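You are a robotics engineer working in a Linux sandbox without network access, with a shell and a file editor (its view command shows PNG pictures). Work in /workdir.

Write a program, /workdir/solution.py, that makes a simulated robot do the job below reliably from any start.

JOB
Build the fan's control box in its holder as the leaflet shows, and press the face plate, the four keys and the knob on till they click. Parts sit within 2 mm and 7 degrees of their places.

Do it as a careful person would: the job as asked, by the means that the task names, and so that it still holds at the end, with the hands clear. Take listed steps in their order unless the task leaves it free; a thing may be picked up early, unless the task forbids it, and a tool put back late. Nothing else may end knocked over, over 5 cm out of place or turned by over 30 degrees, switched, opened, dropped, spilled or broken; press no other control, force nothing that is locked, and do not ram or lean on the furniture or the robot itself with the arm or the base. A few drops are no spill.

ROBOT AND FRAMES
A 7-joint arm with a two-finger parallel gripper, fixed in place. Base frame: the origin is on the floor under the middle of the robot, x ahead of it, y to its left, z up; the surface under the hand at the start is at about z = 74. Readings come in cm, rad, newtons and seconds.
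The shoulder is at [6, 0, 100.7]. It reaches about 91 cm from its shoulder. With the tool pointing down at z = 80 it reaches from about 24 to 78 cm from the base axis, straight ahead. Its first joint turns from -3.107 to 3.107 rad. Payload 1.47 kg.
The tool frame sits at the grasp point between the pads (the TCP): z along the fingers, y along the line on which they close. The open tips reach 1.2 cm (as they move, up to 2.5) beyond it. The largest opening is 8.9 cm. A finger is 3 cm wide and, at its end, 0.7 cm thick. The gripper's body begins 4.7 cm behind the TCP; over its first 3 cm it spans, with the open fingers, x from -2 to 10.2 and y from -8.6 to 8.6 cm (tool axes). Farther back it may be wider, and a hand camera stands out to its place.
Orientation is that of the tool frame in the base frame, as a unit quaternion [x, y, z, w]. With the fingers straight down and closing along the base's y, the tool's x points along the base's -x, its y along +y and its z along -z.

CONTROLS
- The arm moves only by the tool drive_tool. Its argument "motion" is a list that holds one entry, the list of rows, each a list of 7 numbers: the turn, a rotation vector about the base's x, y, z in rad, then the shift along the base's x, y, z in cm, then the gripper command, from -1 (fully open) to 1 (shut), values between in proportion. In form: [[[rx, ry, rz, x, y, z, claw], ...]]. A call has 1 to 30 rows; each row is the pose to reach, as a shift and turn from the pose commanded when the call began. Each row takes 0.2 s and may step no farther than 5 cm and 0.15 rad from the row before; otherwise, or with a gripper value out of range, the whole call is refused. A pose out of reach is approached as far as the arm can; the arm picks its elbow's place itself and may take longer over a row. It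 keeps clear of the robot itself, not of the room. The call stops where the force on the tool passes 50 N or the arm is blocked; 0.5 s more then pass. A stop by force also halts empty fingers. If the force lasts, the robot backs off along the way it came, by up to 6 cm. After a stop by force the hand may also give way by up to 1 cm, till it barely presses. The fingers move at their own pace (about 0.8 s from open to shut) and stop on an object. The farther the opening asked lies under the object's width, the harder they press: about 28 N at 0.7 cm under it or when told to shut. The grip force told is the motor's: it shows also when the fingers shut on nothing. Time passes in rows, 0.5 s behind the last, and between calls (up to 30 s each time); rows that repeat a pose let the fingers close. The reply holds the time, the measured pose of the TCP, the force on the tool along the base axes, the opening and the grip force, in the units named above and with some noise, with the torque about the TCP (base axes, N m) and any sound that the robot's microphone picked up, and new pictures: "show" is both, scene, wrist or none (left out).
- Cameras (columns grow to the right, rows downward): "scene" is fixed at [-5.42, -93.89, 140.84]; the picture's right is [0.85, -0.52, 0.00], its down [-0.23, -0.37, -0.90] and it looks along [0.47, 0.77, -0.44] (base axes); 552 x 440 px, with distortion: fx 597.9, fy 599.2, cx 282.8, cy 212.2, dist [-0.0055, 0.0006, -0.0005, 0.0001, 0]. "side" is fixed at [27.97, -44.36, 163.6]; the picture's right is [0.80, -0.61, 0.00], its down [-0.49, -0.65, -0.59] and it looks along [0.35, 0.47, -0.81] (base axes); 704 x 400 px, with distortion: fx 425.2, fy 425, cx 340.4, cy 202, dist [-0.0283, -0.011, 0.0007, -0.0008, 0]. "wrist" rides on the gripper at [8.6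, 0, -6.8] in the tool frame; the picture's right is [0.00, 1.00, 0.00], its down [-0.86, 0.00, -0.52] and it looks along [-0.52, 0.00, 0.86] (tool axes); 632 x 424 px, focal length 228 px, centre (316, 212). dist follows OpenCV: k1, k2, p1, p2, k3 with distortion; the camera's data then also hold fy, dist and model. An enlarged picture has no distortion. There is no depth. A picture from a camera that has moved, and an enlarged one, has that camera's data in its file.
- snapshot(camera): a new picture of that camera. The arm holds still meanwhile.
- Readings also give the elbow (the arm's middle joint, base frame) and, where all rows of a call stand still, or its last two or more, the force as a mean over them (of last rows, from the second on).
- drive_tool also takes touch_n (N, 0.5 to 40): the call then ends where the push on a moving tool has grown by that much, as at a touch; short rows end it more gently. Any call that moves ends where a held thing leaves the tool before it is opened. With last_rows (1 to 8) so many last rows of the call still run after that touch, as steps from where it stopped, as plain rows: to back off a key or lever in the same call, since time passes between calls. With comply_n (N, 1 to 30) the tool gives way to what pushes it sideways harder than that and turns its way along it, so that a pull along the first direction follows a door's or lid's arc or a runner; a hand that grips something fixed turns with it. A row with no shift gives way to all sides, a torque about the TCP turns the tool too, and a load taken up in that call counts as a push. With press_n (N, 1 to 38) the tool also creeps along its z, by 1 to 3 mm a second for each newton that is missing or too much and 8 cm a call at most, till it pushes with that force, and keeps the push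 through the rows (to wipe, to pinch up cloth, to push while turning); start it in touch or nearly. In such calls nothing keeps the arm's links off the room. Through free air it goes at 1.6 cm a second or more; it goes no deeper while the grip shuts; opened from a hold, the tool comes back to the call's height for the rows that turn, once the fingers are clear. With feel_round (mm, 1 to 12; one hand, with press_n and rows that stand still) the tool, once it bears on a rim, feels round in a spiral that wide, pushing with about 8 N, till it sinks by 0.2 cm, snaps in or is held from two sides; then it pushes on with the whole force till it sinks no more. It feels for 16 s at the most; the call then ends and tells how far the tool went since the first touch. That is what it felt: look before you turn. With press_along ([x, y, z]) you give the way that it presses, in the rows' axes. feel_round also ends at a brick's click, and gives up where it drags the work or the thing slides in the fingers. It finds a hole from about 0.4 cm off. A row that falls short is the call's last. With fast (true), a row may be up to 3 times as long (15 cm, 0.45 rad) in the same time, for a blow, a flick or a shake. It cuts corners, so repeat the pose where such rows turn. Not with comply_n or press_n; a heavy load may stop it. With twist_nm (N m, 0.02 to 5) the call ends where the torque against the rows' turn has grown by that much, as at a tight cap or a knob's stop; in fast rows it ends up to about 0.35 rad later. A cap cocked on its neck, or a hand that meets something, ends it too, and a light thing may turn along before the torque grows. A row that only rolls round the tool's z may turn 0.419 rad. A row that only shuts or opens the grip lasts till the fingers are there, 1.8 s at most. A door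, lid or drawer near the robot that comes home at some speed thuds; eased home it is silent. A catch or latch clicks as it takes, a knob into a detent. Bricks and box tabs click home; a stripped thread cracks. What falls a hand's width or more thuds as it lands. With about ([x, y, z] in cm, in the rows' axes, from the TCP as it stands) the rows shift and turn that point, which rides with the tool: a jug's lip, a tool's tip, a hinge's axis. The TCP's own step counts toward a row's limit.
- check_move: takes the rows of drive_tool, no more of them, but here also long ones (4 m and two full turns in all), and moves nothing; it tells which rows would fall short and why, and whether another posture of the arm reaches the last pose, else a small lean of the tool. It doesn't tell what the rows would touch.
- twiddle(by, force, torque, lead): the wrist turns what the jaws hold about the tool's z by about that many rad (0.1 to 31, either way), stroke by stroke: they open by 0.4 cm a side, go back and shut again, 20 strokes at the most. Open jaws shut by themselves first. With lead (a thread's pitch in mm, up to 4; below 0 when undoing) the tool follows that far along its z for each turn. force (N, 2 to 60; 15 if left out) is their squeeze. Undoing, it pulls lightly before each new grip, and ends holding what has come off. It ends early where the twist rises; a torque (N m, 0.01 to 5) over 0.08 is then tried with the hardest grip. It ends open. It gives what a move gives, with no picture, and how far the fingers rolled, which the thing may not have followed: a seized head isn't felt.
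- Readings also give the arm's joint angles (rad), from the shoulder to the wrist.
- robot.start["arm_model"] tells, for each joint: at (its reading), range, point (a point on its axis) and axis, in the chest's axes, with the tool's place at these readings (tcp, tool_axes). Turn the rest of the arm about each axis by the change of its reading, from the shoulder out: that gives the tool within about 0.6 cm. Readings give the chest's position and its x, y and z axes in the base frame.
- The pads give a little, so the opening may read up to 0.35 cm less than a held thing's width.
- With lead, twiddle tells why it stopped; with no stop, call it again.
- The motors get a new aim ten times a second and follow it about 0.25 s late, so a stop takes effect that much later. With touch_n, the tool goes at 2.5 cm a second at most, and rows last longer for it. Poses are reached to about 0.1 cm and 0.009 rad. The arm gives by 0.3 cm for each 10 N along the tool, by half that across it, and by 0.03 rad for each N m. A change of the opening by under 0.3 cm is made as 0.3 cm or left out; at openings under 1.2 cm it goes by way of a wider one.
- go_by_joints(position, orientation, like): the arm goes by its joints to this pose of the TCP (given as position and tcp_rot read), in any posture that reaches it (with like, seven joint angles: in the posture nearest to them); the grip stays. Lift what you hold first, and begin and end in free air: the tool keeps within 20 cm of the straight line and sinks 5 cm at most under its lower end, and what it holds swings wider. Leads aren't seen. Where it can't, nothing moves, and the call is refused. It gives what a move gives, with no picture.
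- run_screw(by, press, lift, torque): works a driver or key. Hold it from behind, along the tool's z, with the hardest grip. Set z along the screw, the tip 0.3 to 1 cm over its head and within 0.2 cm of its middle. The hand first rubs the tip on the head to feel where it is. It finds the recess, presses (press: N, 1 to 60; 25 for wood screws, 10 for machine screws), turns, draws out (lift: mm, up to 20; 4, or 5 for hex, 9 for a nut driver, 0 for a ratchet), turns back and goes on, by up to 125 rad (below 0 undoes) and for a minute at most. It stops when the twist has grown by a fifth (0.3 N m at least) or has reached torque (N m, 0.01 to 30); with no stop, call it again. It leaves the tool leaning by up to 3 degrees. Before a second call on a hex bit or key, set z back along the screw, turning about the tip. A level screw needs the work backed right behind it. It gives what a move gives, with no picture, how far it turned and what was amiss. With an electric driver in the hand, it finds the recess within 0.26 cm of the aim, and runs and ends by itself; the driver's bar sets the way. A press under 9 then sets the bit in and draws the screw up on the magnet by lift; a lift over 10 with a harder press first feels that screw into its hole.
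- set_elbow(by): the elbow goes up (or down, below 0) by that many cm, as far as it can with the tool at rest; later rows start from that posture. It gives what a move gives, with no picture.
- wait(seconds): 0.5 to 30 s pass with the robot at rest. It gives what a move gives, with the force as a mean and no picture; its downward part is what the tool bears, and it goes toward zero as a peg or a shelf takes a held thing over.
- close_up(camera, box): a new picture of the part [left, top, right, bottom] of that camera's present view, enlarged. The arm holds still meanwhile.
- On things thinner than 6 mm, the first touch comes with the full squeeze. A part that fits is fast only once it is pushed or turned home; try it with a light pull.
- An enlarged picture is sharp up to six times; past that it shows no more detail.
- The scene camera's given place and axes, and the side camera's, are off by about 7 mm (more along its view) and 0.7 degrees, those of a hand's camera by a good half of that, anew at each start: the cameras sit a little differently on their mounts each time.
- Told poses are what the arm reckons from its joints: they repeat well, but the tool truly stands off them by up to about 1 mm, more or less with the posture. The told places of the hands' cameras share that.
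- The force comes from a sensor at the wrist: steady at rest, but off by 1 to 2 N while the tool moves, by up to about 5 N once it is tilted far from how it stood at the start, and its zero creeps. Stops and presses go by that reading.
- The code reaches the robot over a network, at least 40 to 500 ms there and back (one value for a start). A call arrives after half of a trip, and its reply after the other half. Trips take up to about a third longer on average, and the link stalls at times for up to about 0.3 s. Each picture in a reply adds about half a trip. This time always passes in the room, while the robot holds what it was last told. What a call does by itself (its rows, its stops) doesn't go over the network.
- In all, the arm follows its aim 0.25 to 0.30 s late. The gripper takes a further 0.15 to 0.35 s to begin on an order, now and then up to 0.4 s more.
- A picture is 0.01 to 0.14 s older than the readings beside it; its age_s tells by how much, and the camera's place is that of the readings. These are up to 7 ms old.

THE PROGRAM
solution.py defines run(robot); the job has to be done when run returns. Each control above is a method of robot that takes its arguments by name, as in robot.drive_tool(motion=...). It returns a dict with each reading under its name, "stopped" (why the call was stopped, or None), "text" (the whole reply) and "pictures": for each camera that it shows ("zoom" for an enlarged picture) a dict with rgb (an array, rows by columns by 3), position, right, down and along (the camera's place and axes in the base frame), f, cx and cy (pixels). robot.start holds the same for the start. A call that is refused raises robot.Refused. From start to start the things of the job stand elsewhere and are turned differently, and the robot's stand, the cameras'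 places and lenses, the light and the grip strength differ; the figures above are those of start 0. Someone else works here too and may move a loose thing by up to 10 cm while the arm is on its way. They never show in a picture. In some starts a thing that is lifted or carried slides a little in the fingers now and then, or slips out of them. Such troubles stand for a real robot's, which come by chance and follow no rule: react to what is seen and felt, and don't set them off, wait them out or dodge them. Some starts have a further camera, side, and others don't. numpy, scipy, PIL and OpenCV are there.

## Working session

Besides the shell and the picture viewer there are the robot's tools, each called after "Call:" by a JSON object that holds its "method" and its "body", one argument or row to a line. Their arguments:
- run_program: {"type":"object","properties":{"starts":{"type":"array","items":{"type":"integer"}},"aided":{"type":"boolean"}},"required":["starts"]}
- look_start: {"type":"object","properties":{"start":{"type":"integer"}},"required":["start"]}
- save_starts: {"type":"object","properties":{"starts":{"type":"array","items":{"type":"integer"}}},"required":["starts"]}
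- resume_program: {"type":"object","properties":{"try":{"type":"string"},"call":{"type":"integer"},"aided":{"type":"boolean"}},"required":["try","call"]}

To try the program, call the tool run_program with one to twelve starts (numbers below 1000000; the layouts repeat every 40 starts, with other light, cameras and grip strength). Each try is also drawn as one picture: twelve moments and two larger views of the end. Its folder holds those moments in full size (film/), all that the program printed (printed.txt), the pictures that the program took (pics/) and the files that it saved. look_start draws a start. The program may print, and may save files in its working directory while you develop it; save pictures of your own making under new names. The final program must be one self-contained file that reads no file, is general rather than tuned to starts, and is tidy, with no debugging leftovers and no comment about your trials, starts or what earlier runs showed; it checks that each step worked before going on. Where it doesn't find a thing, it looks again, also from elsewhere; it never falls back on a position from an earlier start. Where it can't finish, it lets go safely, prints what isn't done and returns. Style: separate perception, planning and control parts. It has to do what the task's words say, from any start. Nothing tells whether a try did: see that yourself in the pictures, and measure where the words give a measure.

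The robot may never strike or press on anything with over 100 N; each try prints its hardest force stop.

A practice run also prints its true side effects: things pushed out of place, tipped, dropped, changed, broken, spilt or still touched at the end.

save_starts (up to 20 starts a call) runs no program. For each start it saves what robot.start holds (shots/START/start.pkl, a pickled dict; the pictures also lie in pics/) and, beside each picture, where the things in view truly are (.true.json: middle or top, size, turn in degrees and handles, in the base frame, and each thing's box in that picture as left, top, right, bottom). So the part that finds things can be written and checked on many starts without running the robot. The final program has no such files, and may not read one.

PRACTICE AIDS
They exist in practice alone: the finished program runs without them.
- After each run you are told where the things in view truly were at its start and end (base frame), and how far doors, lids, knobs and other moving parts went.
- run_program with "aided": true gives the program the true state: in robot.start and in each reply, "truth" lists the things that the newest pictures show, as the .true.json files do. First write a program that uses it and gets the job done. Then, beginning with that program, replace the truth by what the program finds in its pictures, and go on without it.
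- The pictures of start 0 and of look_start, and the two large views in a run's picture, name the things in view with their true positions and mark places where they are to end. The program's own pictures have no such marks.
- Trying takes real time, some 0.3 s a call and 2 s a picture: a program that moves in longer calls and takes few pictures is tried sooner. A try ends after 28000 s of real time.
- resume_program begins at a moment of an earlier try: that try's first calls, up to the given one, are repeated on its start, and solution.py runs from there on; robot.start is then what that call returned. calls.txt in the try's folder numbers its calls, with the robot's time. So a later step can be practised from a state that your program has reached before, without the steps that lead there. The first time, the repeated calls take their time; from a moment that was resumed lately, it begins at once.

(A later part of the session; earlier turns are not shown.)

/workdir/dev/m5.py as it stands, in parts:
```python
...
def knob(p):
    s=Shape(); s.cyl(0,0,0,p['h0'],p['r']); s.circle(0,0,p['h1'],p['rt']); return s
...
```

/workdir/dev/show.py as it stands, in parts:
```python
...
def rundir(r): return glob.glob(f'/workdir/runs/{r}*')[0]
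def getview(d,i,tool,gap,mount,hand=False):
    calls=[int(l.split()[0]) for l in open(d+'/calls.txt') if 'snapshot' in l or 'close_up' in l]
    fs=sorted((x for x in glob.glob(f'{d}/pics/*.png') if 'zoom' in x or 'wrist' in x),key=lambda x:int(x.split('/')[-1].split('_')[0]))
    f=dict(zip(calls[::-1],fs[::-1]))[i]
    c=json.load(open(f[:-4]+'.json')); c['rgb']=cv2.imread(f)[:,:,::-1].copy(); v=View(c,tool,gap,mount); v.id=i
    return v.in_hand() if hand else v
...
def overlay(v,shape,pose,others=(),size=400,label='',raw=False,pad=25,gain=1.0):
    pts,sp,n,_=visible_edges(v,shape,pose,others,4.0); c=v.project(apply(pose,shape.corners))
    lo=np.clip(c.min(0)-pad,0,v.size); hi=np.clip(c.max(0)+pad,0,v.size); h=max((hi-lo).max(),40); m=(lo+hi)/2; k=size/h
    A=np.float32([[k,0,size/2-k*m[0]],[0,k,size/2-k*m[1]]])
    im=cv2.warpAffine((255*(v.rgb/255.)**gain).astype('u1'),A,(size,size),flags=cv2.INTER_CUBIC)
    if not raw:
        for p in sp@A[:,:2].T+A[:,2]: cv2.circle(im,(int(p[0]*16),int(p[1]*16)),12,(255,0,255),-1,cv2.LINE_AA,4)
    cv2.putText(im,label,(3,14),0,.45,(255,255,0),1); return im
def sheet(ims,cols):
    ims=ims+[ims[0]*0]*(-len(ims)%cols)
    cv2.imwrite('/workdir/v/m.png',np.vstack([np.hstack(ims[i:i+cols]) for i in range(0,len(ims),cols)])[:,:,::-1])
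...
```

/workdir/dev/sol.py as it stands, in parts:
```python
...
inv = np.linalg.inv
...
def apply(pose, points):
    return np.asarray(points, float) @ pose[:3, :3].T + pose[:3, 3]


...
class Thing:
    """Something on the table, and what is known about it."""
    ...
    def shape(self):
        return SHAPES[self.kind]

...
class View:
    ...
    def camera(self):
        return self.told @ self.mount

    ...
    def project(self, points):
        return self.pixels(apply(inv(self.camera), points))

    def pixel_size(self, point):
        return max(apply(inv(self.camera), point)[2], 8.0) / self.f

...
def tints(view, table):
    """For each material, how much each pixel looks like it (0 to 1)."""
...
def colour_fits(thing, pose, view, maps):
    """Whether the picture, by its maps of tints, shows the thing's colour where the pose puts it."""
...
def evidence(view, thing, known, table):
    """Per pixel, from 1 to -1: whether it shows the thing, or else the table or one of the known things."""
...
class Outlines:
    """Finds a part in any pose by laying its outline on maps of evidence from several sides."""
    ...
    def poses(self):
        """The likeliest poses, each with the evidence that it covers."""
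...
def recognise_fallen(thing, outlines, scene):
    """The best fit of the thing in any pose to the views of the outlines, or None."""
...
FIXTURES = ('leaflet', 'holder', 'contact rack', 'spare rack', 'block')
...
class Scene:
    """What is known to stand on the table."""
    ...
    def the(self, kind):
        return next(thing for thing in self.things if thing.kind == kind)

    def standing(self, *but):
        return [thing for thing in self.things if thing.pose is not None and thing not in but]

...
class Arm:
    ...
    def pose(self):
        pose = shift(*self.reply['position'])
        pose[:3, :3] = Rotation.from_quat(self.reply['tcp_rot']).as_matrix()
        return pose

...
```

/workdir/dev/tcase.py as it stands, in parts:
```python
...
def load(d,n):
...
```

View /workdir/runs/049_start34/film.png

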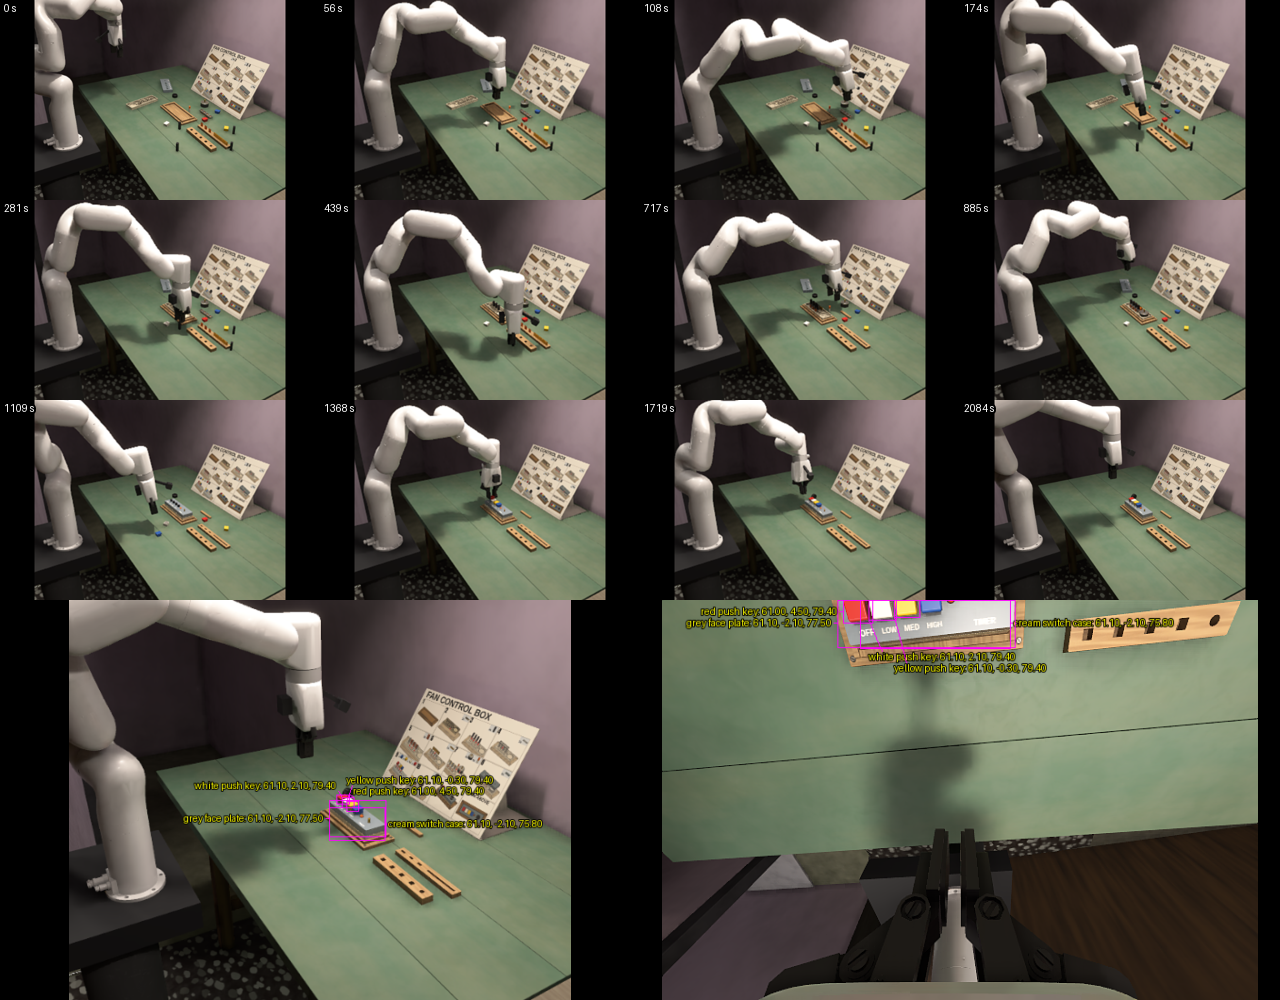

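```bash
cd /workdir; cat dev/show.py | head -20; cat dev/pics.py; cat runs/049_start31/pics/005_wrist.json; echo; grep -c . runs/049_start34/calls.txt; grep -n snapshot runs/049_start34/calls.txt | awk '{print $1}' | cut -d: -f2 | tr '\n' ' '; echo; grep -n snapshot runs/049_start31/calls.txt | awk '{print $1}' | cut -d: -f2 | tr '\n' ' '; python3 dev/pics.py 3 0.7 049_start31:5,8,10,13,15,18 049_start34:10,13,15,18,20,23 2>&1 | tail -3; ls runs/049_start34/pics | grep png | head -20 | tr '\n' ' '
```

```text
"""show.py RUN fit[:view] ... -> v/m.png  (model edges over the pictures); options c=cols s=scale z=crop px raw"""
import sys,glob,json,pickle; sys.path.insert(0,'/workdir/dev')
from sol import *
def rundir(r): return glob.glob(f'/workdir/runs/{r}*')[0]
def getview(d,i,tool,gap,mount,hand=False):
    calls=[int(l.split()[0]) for l in open(d+'/calls.txt') if 'snapshot' in l or 'close_up' in l]
    fs=sorted((x for x in glob.glob(f'{d}/pics/*.png') if 'zoom' in x or 'wrist' in x),key=lambda x:int(x.split('/')[-1].split('_')[0]))
    f=dict(zip(calls[::-1],fs[::-1]))[i]
    c=json.load(open(f[:-4]+'.json')); c['rgb']=cv2.imread(f)[:,:,::-1].copy(); v=View(c,tool,gap,mount); v.id=i
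    return v.in_hand() if hand else v
def getfit(d,n):
    f=pickle.load(open(d+'/fits.pkl','rb'))[n]
    f['V']=[getview(d,*v,f['hand']) for v in f['views']]; f['shape']=SHAPES[f['kind']]; f['O']=[(SHAPES[k],p) for k,p in f['others'] if k in SHAPES]
    return f
def overlay(v,shape,pose,others=(),size=400,label='',raw=False,pad=25,gain=1.0):
    pts,sp,n,_=visible_edges(v,shape,pose,others,4.0); c=v.project(apply(pose,shape.corners))
    lo=np.clip(c.min(0)-pad,0,v.size); hi=np.clip(c.max(0)+pad,0,v.size); h=max((hi-lo).max(),40); m=(lo+hi)/2; k=size/h
    A=np.float32([[k,0,size/2-k*m[0]],[0,k,size/2-k*m[1]]])
    im=cv2.warpAffine((255*(v.rgb/255.)**gain).astype('u1'),A,(size,size),flags=cv2.INTER_CUBIC)
    if not raw:
"""pics.py cols scale RUN:call,call ... -> v/m.png (pictures by call number)"""
from show import *
ims=[]; k=float(sys.argv[2])
for a in sys.argv[3:]:
    r,cs=a.split(':')
    for c in cs.split(','):
        im=cv2.resize(getview(rundir(r),int(c),np.eye(4),.6,np.eye(4)).rgb,(int(632*k),int(424*k)),interpolation=cv2.INTER_AREA)
        cv2.putText(im,f'{r}:{c}',(3,14),0,.45,(255,255,0),1); ims.append(im)
sheet(ims,int(sys.argv[1]))
{"position": [30.62, 33.98, 101.99], "right": [0.8077, -0.5896, 0.0047], "down": [-0.5896, -0.8077, 0.0062], "along": [0.0002, -0.0079, -1.0], "f": 227.6, "cx": 316.0, "cy": 212.0, "age_s": 0.048}
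884
4 6 8 10 12 14 16 18 20 444 446 448 503 505 507 694 696 698 741 743 745 791 793 795 831 833 835 837 839 841 843 845 847 
4 6 8 10 12 14 16 18 20 205 207 209 211 213 215 217 219 221     f=dict(zip(calls[::-1],fs[::-1]))[i]
      ~~~~~~~~~~~~~~~~~~~~~~~~~~~~~~~^^^
KeyError: 5
000_scene.png 000_side.png 000_wrist.png 005_wrist.png 008_wrist.png 010_wrist.png 013_wrist.png 015_wrist.png 018_wrist.png 020_wrist.png 023_wrist.png 025_wrist.png 028_zoom.png 031_zoom.png 034_zoom.png 037_zoom.png 040_zoom.png 042_zoom.png 044_zoom.png 048_zoom.png 
```

```bash
cd /workdir; python3 dev/pics.py 4 0.62 049_start31:4,6,8,10,205,207,209,211 049_start34:14,16,831,833,835,837,841,843; cp v/m.png v/a.png; awk '$1>847 && /close_up/{printf "%s,",$1}' runs/049_start34/calls.txt; echo;  awk '$1>20 && $1<130 && /close_up/{printf "%s,",$1}' runs/049_start34/calls.txt; echo; awk '$1>20 && /close_up/{printf "%s,",$1}' runs/049_start31/calls.txt
```

```text
849,851,853,855,857,859,861,863,865,867,869,871,873,875,877,879,881,883,
22,24,26,28,30,32,34,36,38,40,42,44,46,48,50,52,54,56,58,60,62,64,66,69,71,73,75,77,79,81,84,89,93,96,99,105,107,110,113,117,120,123,128,
22,24,26,28,30,32,34,36,38,40,42,44,48,50,52,54,56,58,60,62,64,66,68,70,72,74,76,78,80,82,84,86,88,90,92,94,97,99,101,103,105,107,110,113,117,120,123,128,130,133,138,142,145,148,153,155,158,161,165,168,171,176,178,181,184,188,191,194,200,202,223,225,227,229,231,233,236,238,240,242,244,246,248,250,
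```

View /workdir/v/a.png

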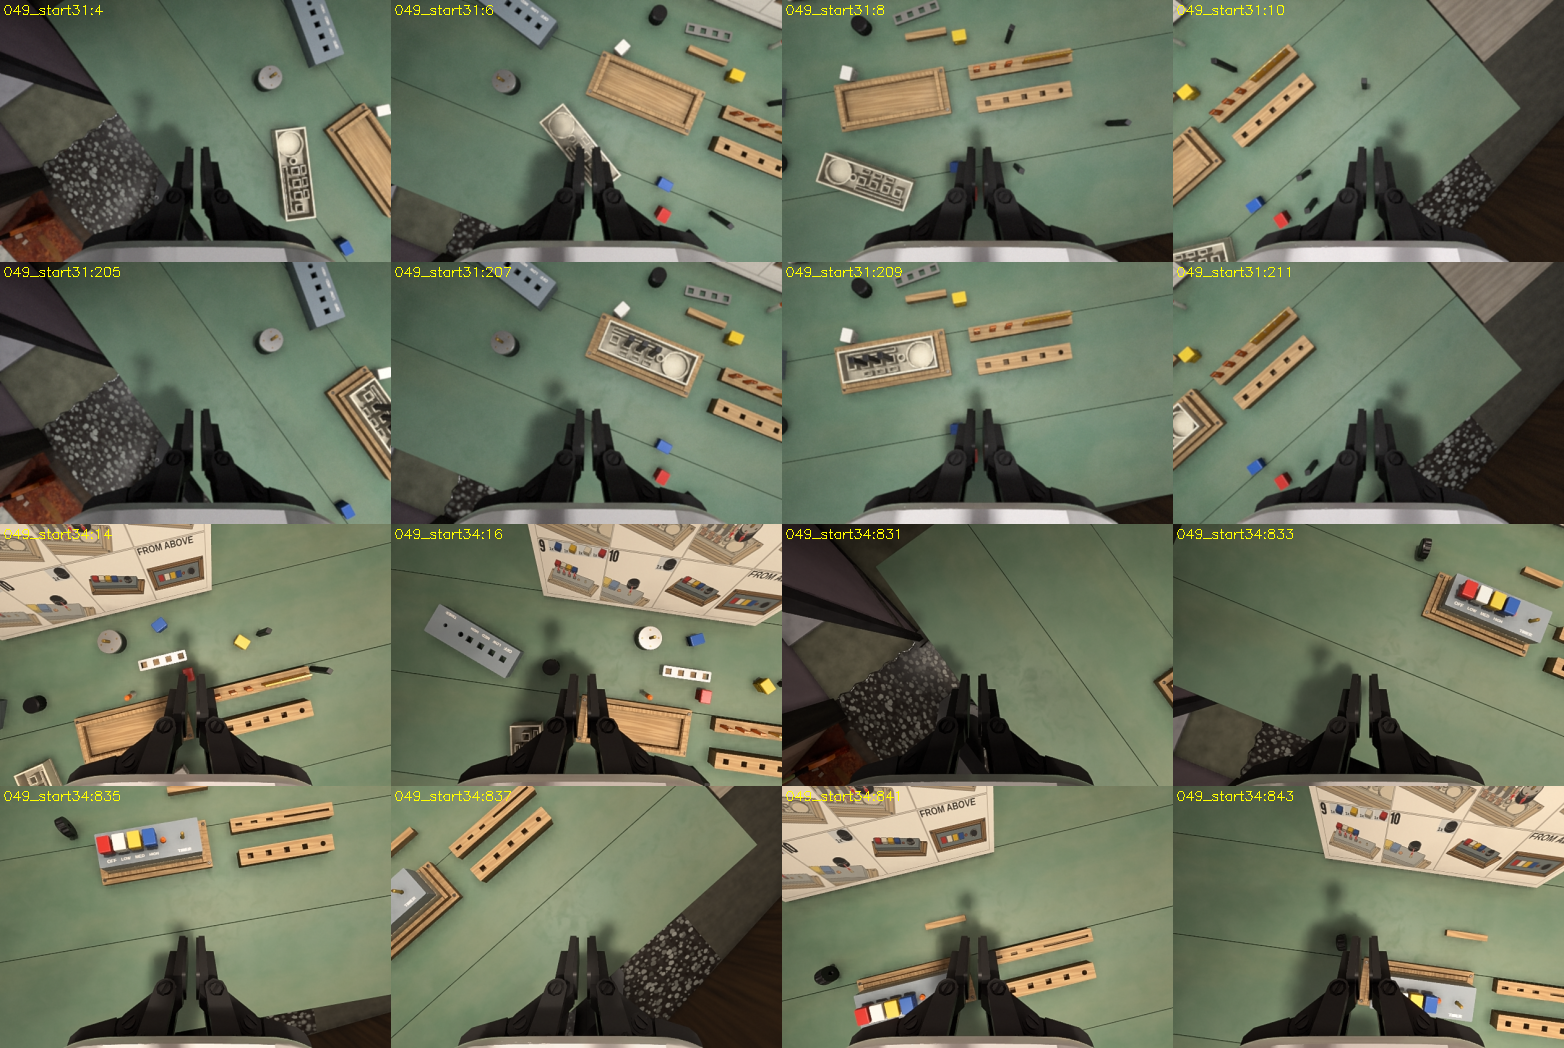

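```bash
cd /workdir; awk '$1>680 && $1<850 && /close_up/{printf "%s,",$1}' runs/049_start34/calls.txt; echo; python3 dev/pics.py 6 0.42 049_start34:$(awk '($1>760 && /close_up|snapshot/ && ($1<830||$1>847)){printf "%s%s",s,$1; s=","}' runs/049_start34/calls.txt); cp v/m.png v/a.png; python3 dev/pics.py 7 0.36 049_start31:223,225,227,229,231,233,236,238,240,242,244,246,248,250; cp v/m.png v/b.png
```

```text
682,685,689,700,702,704,706,708,710,713,718,724,728,734,736,738,749,751,753,755,757,759,761,763,765,767,769,771,773,775,777,779,781,783,786,797,799,801,803,805,807,809,811,813,815,817,819,821,823,825,827,849,
```

View /workdir/v/a.png

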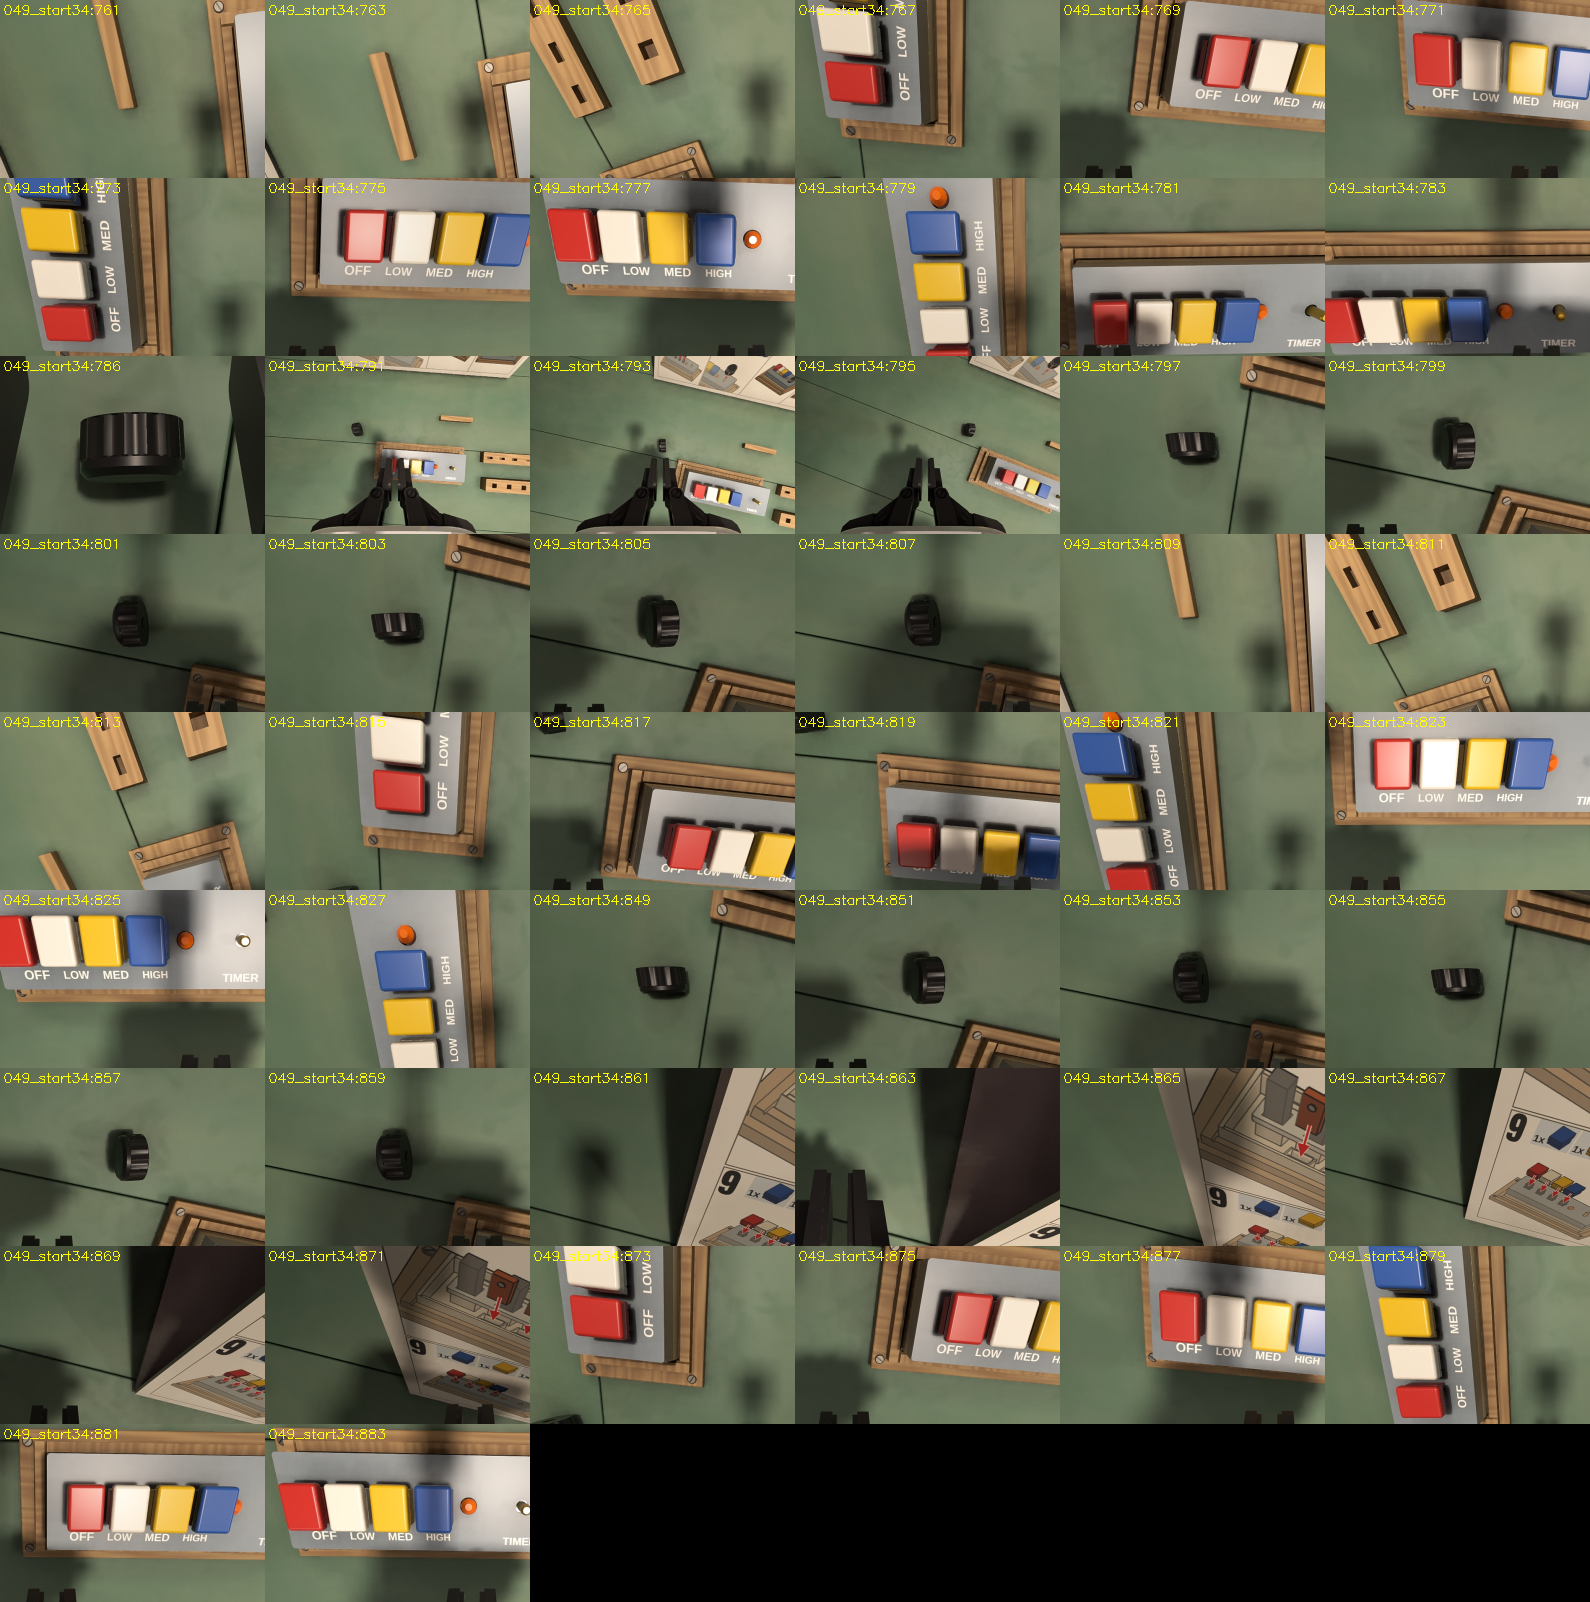

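View /workdir/v/b.png

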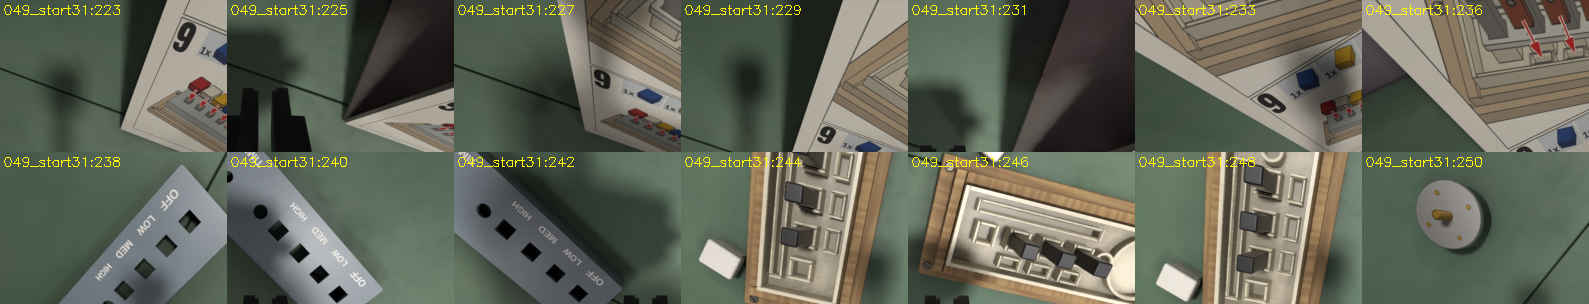

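```bash
cd /workdir; python3 dev/pics.py 6 0.42 049_start34:685,689,694,696,700,702,704,706,708,710,713,718,724,728,734,736,738,741,743,749,751,753,755,757; cp v/m.png v/a.png; sed -n 684,694p runs/049_start34/calls.txt | tr '\n' ';'; dev/build.sh dbg 0; grep -n "def knob_shape" -A14 src/10_geometry.py; grep -n "    def edges" -A48 src/10_geometry.py; cat dev/tcase.py
```

```text
684 1400.7 s drive_tool;685 1401.0 s close_up;686 1402.7 s drive_tool;687 1404.8 s drive_tool;688 1406.8 s drive_tool;689 1407.1 s close_up;690 1409.2 s drive_tool;691 1411.4 s drive_tool;692 1412.8 s drive_tool;693 1416.4 s drive_tool;694 1416.7 s snapshot;362:def knob_shape():
363-    shape = Shape()
364-    shape.cylinder(0, 1.3, 1.545)
365-    shape.circle(0, 0, 1.5, 1.355)
366-    shape.circle(0, 0, 0, 0.45)
367-    shape.solid(0, 0, 1.3, 1.5, 1.9, 1.9)
368-    return shape.done()
369-
370-
371-def key_shape():
372-    shape = Shape()
373-    shape.box(0, 0, 0, 0.9, 1.93, 1.98)
374-    shape.rect(0, 0, 0, 1.28, 1.28)
375-    shape.cushion(0.85, 1.48, 2.0, 2.6, 0.18)
376-    shape.done().corners = np.concatenate([corners(*bound) for bound in shape.bounds])
193:    def edges(self, eye):
194-        """All edges as seen from eye (in the shape's frame), hidden ones included."""
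195-        outline = []
196-        for bottom, top, radius in self.cylinders:
197-            distance = np.hypot(eye[0], eye[1])
198-            if distance > radius:
199-                for side in (-1, 1):
200-                    angle = np.arctan2(eye[1], eye[0]) + side * np.arccos(radius / distance)
201-                    x, y = radius * np.cos(angle), radius * np.sin(angle)
202-                    outline.append(((x, y, bottom), (x, y, top)))
203-        for centre, half, radius in self.cushions:
204-            for axis in range(3):
205-                along, first, second = np.roll(np.eye(3), -axis, 0)
206-                for a, b in ((first, second), (first, -second), (-first, second), (-first, -second)):
207-                    middle = centre + (a + b) * half
208-                    facing = a @ (eye - middle), b @ (eye - middle)
209-                    if facing[0] * facing[1] < 0:
210-                        middle = middle + radius * unit(a * abs(facing[1]) + b * abs(facing[0]))
211-                    elif self.creases and min(facing) > 0.15 * max(facing) > 0:
212-                        middle = middle + radius * unit(a + b)
213-                    else:
214-                        continue
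215-                    outline.append((middle - along * half, middle + along * half))
216-        return np.concatenate([self.lines, np.array(outline, float).reshape(-1, 2, 3)])
217-
218-    def hides(self, eye, points):
219-        """Which of the points lie behind one of the solids, seen from eye."""
220-        hidden = np.zeros(len(points), bool)
221-        rays = points - eye
222-        for faces in self.solids:
223-            slope = rays @ faces[:, :3].T
224-            slope[np.abs(slope) < 1e-9] = 1e-9
225-            reach = (faces[:, 3] - 0.005 - faces[:, :3] @ eye) / slope
226-            enter = np.where(slope < 0, reach, 0).max(1)
227-            leave = np.where(slope > 0, reach, 1).min(1)
228-            hidden |= np.maximum(enter, 0) < np.minimum(leave, 1)
229-        return hidden
230-
231-    def bottom(self, pose):
232-        return apply(pose, self.corners)[:, 2].min()
233-
234-    def on(self, pose, height):
235-        """The pose, raised or lowered so that the shape's lowest point is at that height."""
236-        return shift(z=height - self.bottom(pose)) @ pose
237-
238-    def laid(self, face, spot, height, yaw=0.0):
239-        """The pose in which it rests at that height with its middle over the spot and that direction up."""
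240-        return self.on(place(*spot[:2], 0, yaw) @ aligning(face, UP) @ shift(*-self.middle), height)
241-
"""tcase.py [-p] RUN#fit ... : general finder on saved studies, printing the outline tries"""
from treg import *
import time
def load(d,n):
    a=next(c for c in cases(d) if int(c[-1])==n)
    d,k,name,views,c,up,s,t,n=a; st=pickle.load(open(f'{d}/state{k:02d}.pkl','rb'))
    sc=Scene(st['z']); sc.things=[Thing(**t) for t in st['things']]
    V=[getview(d,*v) for v in views]
    ray=V[0].camera[:3,:3]@np.r_[(V[0].size/2-V[0].centre)/V[0].f,1]; spot=V[0].camera[:3,3]+ray*(st['z']+1.2-V[0].camera[2,3])/ray[2]
    cs=[x for x in sc.things if x.name==name and not x.built_in]
    thing=min(cs,key=lambda t: np.linalg.norm(t.centre-spot) if t.pose is not None else 0); thing.pose=None; thing.racked=False
    for o in cs:
        if o.pose is not None and np.linalg.norm(o.centre-c)<1: o.pose=None
    return sc,thing,V,spot,st,a
if __name__=='__main__':
    ims=[]
    for arg in sys.argv[1:]:
        if arg[0]=='-': continue
        r,n=arg.split('#'); sc,thing,V,spot,st,a=load(rundir(r),int(n)); t0=time.time()
        maps=[evidence(v,thing,sc.standing(thing),st['table']) for v in V]
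        o=Outlines(thing.shape,V,maps,spot,3.0,st['z'])
        if '-p' in sys.argv:
            for cov,p in o.poses(): print('   ',round(cov,2),apply(p,thing.shape.middle),p[2,:3])
        fit=recognise_fallen(thing,o,sc)
        print(arg,thing.name,'old',a[4],a[5],a[6],'new',fit and (apply(fit.pose,thing.shape.middle),fit.pose[2,:3],round(float(fit.strength),2)),'true',a[7],f'{time.time()-t0:.0f}s')
        for v in V: ims.append(overlay(v,thing.shape,fit.pose if fit else shift(*a[4]),[],240,arg,pad=40,gain=.7,raw=not fit))
        c=V[0].project(a[4]); k=3.5/V[0].pixel_size(a[4]); A=np.float32([[120/k,0,120-120/k*c[0]],[0,120/k,120-120/k*c[1]]])
        ims.append(np.dstack([cv2.warpAffine(((maps[0]+1)*127).astype('u1'),A,(240,240))]*3))
    sheet(ims,4)
```

Call:
{"method": "run_program", "body": {
  "starts": [31,34],
  "aided": true
}}

```text
start 31: the program ran to its end; ended at 185 s after 86 calls; force stops 0; side effects: none; picture: runs/050_start31/film.png
truly, at the start (base frame, cm): cream switch case middle [41.2, 15.7, 74.8], turned 61.0 degrees; black key stem middle [38.9, -13.5, 76.0], turned -29.0 degrees; black key stem middle [63.7, -16.1, 76.0], turned 53.0 degrees; black key stem middle [33.8, -10.8, 76.0], turned -32.0 degrees; black key stem middle [44.1, -33.1, 76.0], turned -45.0 degrees; orange pilot lamp middle [74.2, -11.9, 75.7], turned 7.0 degrees; steel latch bar middle [72.2, 0.7, 74.2], turned -80.0 degrees; copper speed contact middle [58.5, -9.0, 75.5], turned -90.0 degrees; copper speed contact middle [58.5, -12.0, 75.5], turned -90.0 degrees; copper speed contact middle [58.5, -15.0, 75.5], turned -90.0 degrees; brass contact rail middle [58.5, -22.3, 75.5], turned -90.0 degrees; clockwork timer middle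 [47.6, 33.6, 76.1], turned 151.0 degrees; grey face plate middle [61.5, 38.2, 74.8], turned 75.0 degrees; red push key middle [35.4, -4.0, 74.7], turned 82.0 degrees; white push key middle [62.3, 15.6, 74.7], turned -113.0 degrees; yellow push key middle [65.7, -6.8, 74.7], turned 0.0 degrees
truly, at the end (base frame, cm): cream switch case middle [41.2, 15.7, 74.8], turned 61.0 degrees; black key stem middle [38.9, -13.5, 76.0], turned -29.0 degrees; black key stem middle [63.7, -16.1, 76.0], turned 53.0 degrees; black key stem middle [33.8, -10.8, 76.0], turned -32.0 degrees; black key stem middle [44.1, -33.1, 76.0], turned -45.0 degrees; orange pilot lamp middle [74.2, -11.9, 75.7], turned 7.0 degrees; steel latch bar middle [72.2, 0.7, 74.2], turned -80.0 degrees; copper speed contact middle [58.5, -9.0, 75.5], turned -90.0 degrees; copper speed contact middle [58.5, -12.0, 75.5], turned -90.0 degrees; copper speed contact middle [58.5, -15.0, 75.5], turned -90.0 degrees; brass contact rail middle [58.5, -22.3, 75.5], turned -90.0 degrees; clockwork timer middle [47.6, 33.6, 76.1], turned 151.0 degrees; grey face plate middle [61.5, 38.2, 74.8], turned 75.0 degrees; red push key middle [35.4, -4.0, 74.7], turned 82.0 degrees; white push key middle [62.3, 15.6, 74.7], turned -113.0 degrees; yellow push key middle [65.7, -6.8, 74.7], turned 0.0 degrees

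start 34: the program ran to its end; ended at 153 s after 72 calls; force stops 0; side effects: none; picture: runs/050_start34/film.png
truly, at the start (base frame, cm): cream switch case middle [49.9, 17.2, 74.8], turned -170.0 degrees; black key stem middle [63.8, -38.8, 76.0], turned 44.0 degrees; black key stem middle [53.8, -14.8, 76.0], turned 96.0 degrees; black key stem middle [73.1, -30.2, 76.0], turned -129.0 degrees; black key stem middle [44.2, -28.2, 76.0], turned -51.0 degrees; orange pilot lamp middle [67.5, -3.2, 75.7], turned 41.0 degrees; steel latch bar middle [72.5, -10.5, 75.1], turned -90.0 degrees; copper speed contact middle [63.5, -19.0, 75.5], turned -90.0 degrees; copper speed contact middle [63.5, -22.0, 75.5], turned -90.0 degrees; copper speed contact middle [63.5, -25.0, 75.5], turned -90.0 degrees; brass contact rail middle [63.5, -32.3, 75.5], turned -90.0 degrees; clockwork timer middle [78.1, -2.1, 76.1], turned -171.0 degrees; grey face plate middle [72.9, 30.6, 74.8], turned 67.0 degrees; red push key middle [68.7, -14.7, 74.7], turned -91.0 degrees; white push key middle [50.3, -8.9, 74.7], turned 112.0 degrees; yellow push key middle [72.3, -26.1, 74.7], turned -46.0 degrees
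truly, at the end (base frame, cm): cream switch case middle [49.9, 17.2, 74.8], turned -170.0 degrees; black key stem middle [63.8, -38.8, 76.0], turned 44.0 degrees; black key stem middle [53.8, -14.8, 76.0], turned 96.0 degrees; black key stem middle [73.1, -30.2, 76.0], turned -129.0 degrees; black key stem middle [44.2, -28.2, 76.0], turned -51.0 degrees; orange pilot lamp middle [67.5, -3.2, 75.7], turned 41.0 degrees; steel latch bar middle [72.5, -10.5, 75.1], turned -90.0 degrees; copper speed contact middle [63.5, -19.0, 75.5], turned -90.0 degrees; copper speed contact middle [63.5, -22.0, 75.5], turned -90.0 degrees; copper speed contact middle [63.5, -25.0, 75.5], turned -90.0 degrees; brass contact rail middle [63.5, -32.3, 75.5], turned -90.0 degrees; clockwork timer middle [78.1, -2.1, 76.1], turned -171.0 degrees; grey face plate middle [72.9, 30.6, 74.8], turned 67.0 degrees; red push key middle [68.7, -14.7, 74.7], turned -91.0 degrees; white push key middle [50.3, -8.9, 74.7], turned 112.0 degrees; yellow push key middle [72.3, -26.1, 74.7], turned -46.0 degrees
```

View /workdir/v/a.png

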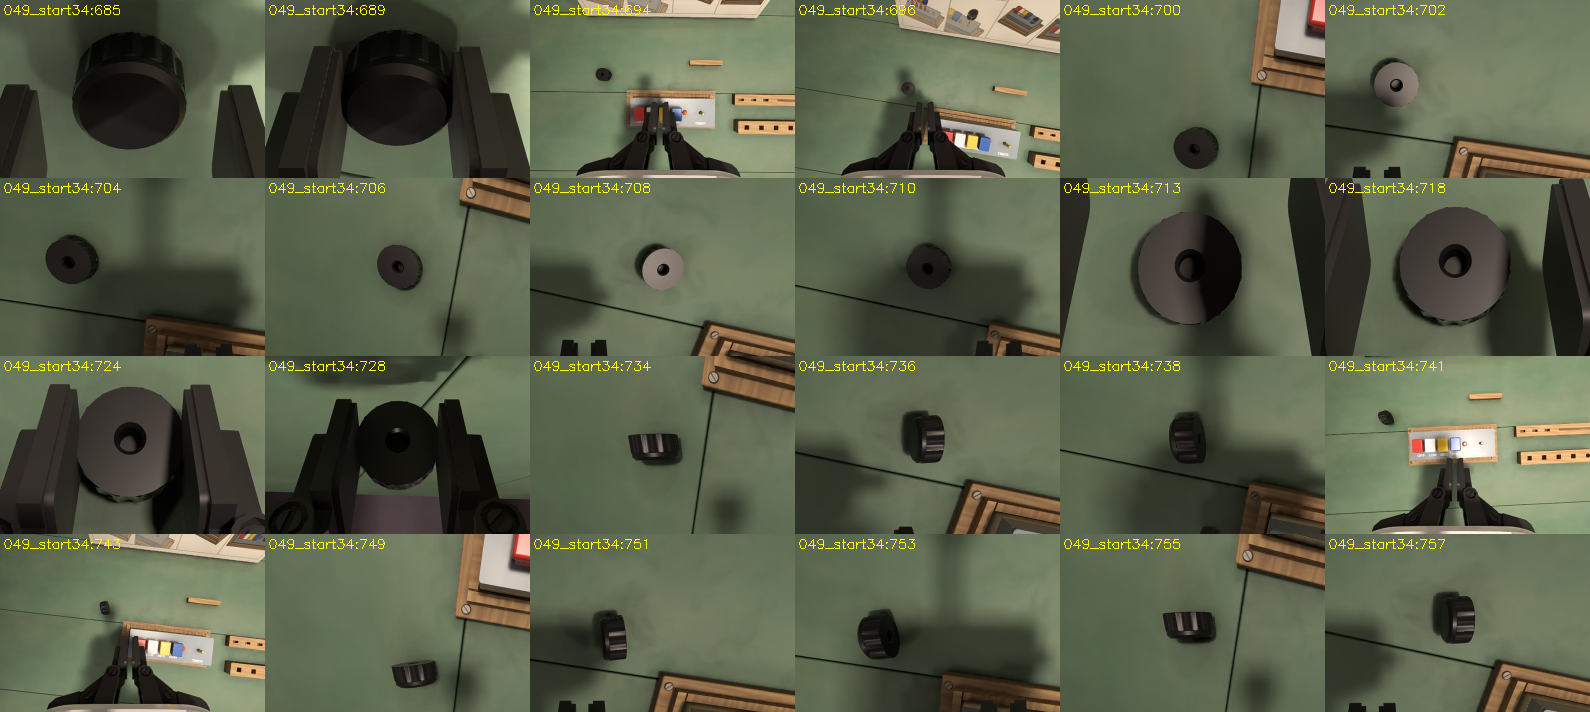

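```bash
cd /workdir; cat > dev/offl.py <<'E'
"""offline views of unlogged runs, with the mount from a logged stock-taking"""
from show import *
np.set_printoptions(suppress=True,precision=2,linewidth=200)
class Off:
    def __init__(s,run,logged):
        s.d=rundir(run); L=rundir(logged); s.st=pickle.load(open(L+'/state00.pkl','rb'))
        f=pickle.load(open(L+'/fits.pkl','rb'))[0]; v=getview(L,*f['views'][0]); s.cam=inv(v.tool)@v.told
        s.sc=Scene(s.st['z']); s.sc.top=s.st['top']; s.sc.things=[Thing(**t) for t in s.st['things']]; s.table=s.st['table']
    def view(s,c,gap=.6):
        v=getview(s.d,c,np.eye(4),gap,s.st['mount']); v.tool=v.told@inv(s.cam); return v
    def spot(s,v):
        ray=v.camera[:3,:3]@np.r_[(v.size/2-v.centre)/v.f,1]; return v.camera[:3,3]+ray*(s.st['z']+1.2-v.camera[2,3])/ray[2]
E
cat > dev/t34.py <<'E'
from offl import *
import sol
o=Off('049_start34','050_start34'); sc=o.sc; knob=sc.the('knob'); knob.pose=None
sc.things=[t for t in sc.things if t.kind in FIXTURES]+[knob]
ims=[]
for cs in ((734,736,738),(755,757,759),(797,799,801),(849,851,853)):
    V=[o.view(c) for c in cs]; spot=o.spot(V[0])
    maps=[evidence(v,knob,sc.standing(knob),o.table) for v in V]
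    ol=Outlines(knob.shape,V,maps,spot,3.0,sc.table_z)
    for cov,p in ol.poses(): print('   ',round(cov,2),apply(p,knob.shape.middle),p[2,:3])
    fit=recognise_fallen(knob,ol,sc)
    print(cs,fit and (apply(fit.pose,knob.shape.middle),fit.pose[2,:3],round(fit.strength,2),colour_fits(knob,fit.pose,V[0],tints(V[0],o.table))))
    for v in V: ims.append(overlay(v,knob.shape,fit.pose if fit else ol.poses()[0][1],[],300,str(v.id),pad=40,gain=.6))
    c=V[0].project(spot); k=3.5/V[0].pixel_size(spot); A=np.float32([[150/k,0,150-150/k*c[0]],[0,150/k,150-150/k*c[1]]])
    ims.append(np.dstack([cv2.warpAffine(((maps[0]+1)*127).astype('u1'),A,(300,300))]*3))
sheet(ims,4)
E
cd dev; python3 t34.py; sed -n 108,192p ../src/10_geometry.py; sed -n 241,272p ../src/10_geometry.py
```

```text
    6.0 [67.94 13.43 75.31] [-0.08 -0.76 -0.64]
    5.98 [68.04 13.53 75.5 ] [0.7  0.45 0.56]
    5.97 [67.94 13.43 75.31] [-0.68 -0.32 -0.66]
    5.97 [67.94 13.43 75.31] [ 0.61  0.45 -0.65]
    5.97 [67.94 13.43 75.31] [-0.35 -0.68 -0.64]
    5.97 [68.04 13.53 75.5 ] [ 0.65 -0.5   0.57]
(734, 736, 738) (array([67.94, 13.47, 75.62]), array([-0. ,  0.8,  0.6]), np.float64(0.32), np.True_)
    6.01 [67.96 13.49 75.4 ] [-0.79  0.25 -0.56]
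    6.0 [67.96 13.49 75.5 ] [0.4  0.73 0.55]
    5.99 [67.96 13.49 75.5 ] [-0.09  0.82  0.57]
    5.99 [67.96 13.49 75.5 ] [ 0.55 -0.62  0.56]
    5.98 [67.96 13.49 75.4 ] [-0.54  0.62 -0.57]
    5.98 [67.96 13.49 75.4 ] [ 0.26 -0.81 -0.52]
(755, 757, 759) (array([67.94, 13.47, 75.66]), array([-0.  ,  0.81,  0.58]), np.float64(0.34), np.True_)
    5.99 [67.95 13.52 75.5 ] [ 0.67 -0.49  0.57]
    5.98 [67.95 13.43 75.4 ] [ 0.56 -0.62 -0.55]
    5.97 [67.95 13.43 75.4 ] [ 0.82  0.02 -0.57]
    5.97 [67.95 13.43 75.4 ] [-0.34 -0.75 -0.57]
    5.94 [67.95 13.52 75.5 ] [0.25 0.78 0.57]
    5.94 [67.95 13.52 75.5 ] [-0.11  0.81  0.57]
(797, 799, 801) (array([67.93, 13.47, 75.45]), array([0.  , 0.84, 0.54]), np.float64(0.36), np.True_)
    5.94 [67.97 13.41 75.4 ] [ 0.61 -0.56 -0.56]
    5.93 [67.97 13.41 75.4 ] [-0.77 -0.23 -0.6 ]
    5.93 [67.97 13.41 75.4 ] [-0.31 -0.77 -0.56]
    5.93 [67.97 13.41 75.4 ] [ 0.68  0.47 -0.56]
    5.93 [67.97 13.41 75.4 ] [ 0.83  0.   -0.56]
    5.76 [67.97 13.41 75.02] [0.07 0.09 0.99]
(849, 851, 853) (array([68.06, 13.35, 74.64]), array([0., 0., 1.]), np.float64(0.29), np.True_)
def corners(low, high):
    return lattice(*zip(low, high))


class Shape:
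    """A rigid thing: the edges that a camera sees of it and the convex solids that it fills."""

    def __init__(self):
        self.lines = []       # sharp edges, as pairs of points
        self.cylinders = []   # upright cylinders, whose outline depends on the viewpoint
        self.cushions = []    # boxes with rounded edges, likewise
        self.solids = []      # rows (nx, ny, nz, d): inside is n . p <= d
        self.bounds = []      # (low, high) corners of each solid
        self.creases = False  # whether rounded edges count inside the outline too, where they are vague

    def line(self, start, end):
        self.lines.append((start, end))

    def loop(self, points, trim=0.0):
        points = np.array(points, float)
        for start, end in zip(points, np.roll(points, -1, 0)):
            cut = (end - start) / np.linalg.norm(end - start) * trim
            self.line(start + cut, end - cut)

    def rect(self, x, y, z, length, width, trim=0.0):
        self.loop([(x + i * length / 2, y + j * width / 2, z)
                   for i, j in ((-1, -1), (1, -1), (1, 1), (-1, 1))], trim)

    def circle(self, x, y, z, radius, plane=(X, Y)):
        angles = np.linspace(0, 2 * np.pi, 32 if radius > 1 else 16 if radius > 0.25 else 8, endpoint=False)
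        radius *= 1 + (np.pi / len(angles)) ** 2 / 3
        self.loop([(x, y, z) + radius * (np.cos(a) * plane[0] + np.sin(a) * plane[1]) for a in angles])

    def solid(self, x, y, bottom, top, length, width):
        low = np.array([x - length / 2, y - width / 2, bottom])
        high = np.array([x + length / 2, y + width / 2, top])
        self.solids.append(np.column_stack([np.vstack([np.eye(3), -np.eye(3)]), np.r_[high, -low]]))
        self.bounds.append((low, high))

    def round_solid(self, x, bottom, top, radius):
        sides = [(np.cos(a), np.sin(a), 0, 0.98 * radius + x * np.cos(a)) for a in np.arange(16) * np.pi / 8]
        self.solids.append(np.array(sides + [(0, 0, 1, top), (0, 0, -1, -bottom)]))
        self.bounds.append((np.array([x - radius, -radius, bottom]), np.array([x + radius, radius, top])))

    def walls(self, x, y, bottom, top, length, width, thickness):
        for side in (-1, 1):
            self.solid(x + side * (length - thickness) / 2, y, bottom, top, thickness, width)
            self.solid(x, y + side * (width - thickness) / 2, bottom, top, length, thickness)

    def box(self, x, y, bottom, top, length, width, trim=0.0):
        """A box with sharp edges, or with rounded upright corners if trim is given."""
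        self.rect(x, y, bottom, length, width, trim)
        self.rect(x, y, top, length, width, trim)
        self.solid(x, y, bottom, top, length, width)
        if not trim:
            for corner in corners(*self.bounds[-1])[::2]:
                self.line(corner, corner + (top - bottom) * UP)

    def cushion(self, bottom, top, length, width, radius):
        self.cushions.append((np.array([0, 0, (bottom + top) / 2]),
                              np.array([length, width, top - bottom]) / 2 - radius, radius))
        gap = 0.35 * radius
        self.solid(0, 0, bottom + gap, top - gap, length - 2 * gap, width - 2 * gap)
        self.bounds[-1] = (np.array([-length / 2, -width / 2, bottom]), np.array([length / 2, width / 2, top]))

    def cylinder(self, bottom, top, radius):
        self.circle(0, 0, bottom, radius)
        self.circle(0, 0, top, radius)
        self.cylinders.append((bottom, top, radius))
        self.round_solid(0, bottom, top, radius)

    def done(self):
        self.lines = np.array(self.lines, float).reshape(-1, 2, 3)
        self.low = np.min([low for low, _ in self.bounds], 0)
        self.high = np.max([high for _, high in self.bounds], 0)
        self.size = self.high - self.low
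        self.middle = (self.low + self.high) / 2
        self.corners = self.lines[:, 0] if self.cylinders else corners(self.low, self.high)
        return self

    def creased(self):
        shape = copy.copy(self)
        shape.creases = True
        return shape


    def levelled(self, pose):
        """The pose, tipped about the middle onto its nearest face."""
        tip = rotation_of(aligning(pose[:3, :3] @ face_of(pose), UP))
        return nudged(pose, np.r_[0, 0, 0, tip], self.middle)

    def flipped(self, pose, axis=X):
        """The pose after half a turn about one of the shape's axes through its middle."""
        return nudged(pose, np.r_[0, 0, 0, np.pi * pose[:3, :3] @ axis], self.middle)

    def distance(self, points):
        """Signed distance of the points from the solids (never more than the true one)."""
        nearest = np.full(len(points), np.inf)
        for faces in self.solids:
            beyond = points @ faces[:, :3].T - faces[:, 3]
            gap = beyond.max(1)
            if len(faces) == 6:
                gap = np.where(gap > 0, np.linalg.norm(np.maximum(beyond, 0), axis=1), gap)
            nearest = np.minimum(nearest, gap)
        return nearest

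    def skin(self, spacing, depth=0.0):
        """Points all over the solids' surfaces, or that deep under them; larger solids get them farther apart."""
        points = []
        for low, high in self.bounds:
            inset = np.minimum(depth, (high - low) / 2)
            low, high, step = low + inset, high - inset, max(spacing, np.max(high - low) / 14)
            axes = [np.linspace(a, b, int(np.ceil((b - a) / step)) + 1) for a, b in zip(low, high)]
            grid = lattice(*axes)
            points.append(grid[(np.isclose(grid, low) | np.isclose(grid, high)).any(1)])
        points = np.concatenate(points)
        return points[self.distance(points) < -depth / 2] if depth else points
```

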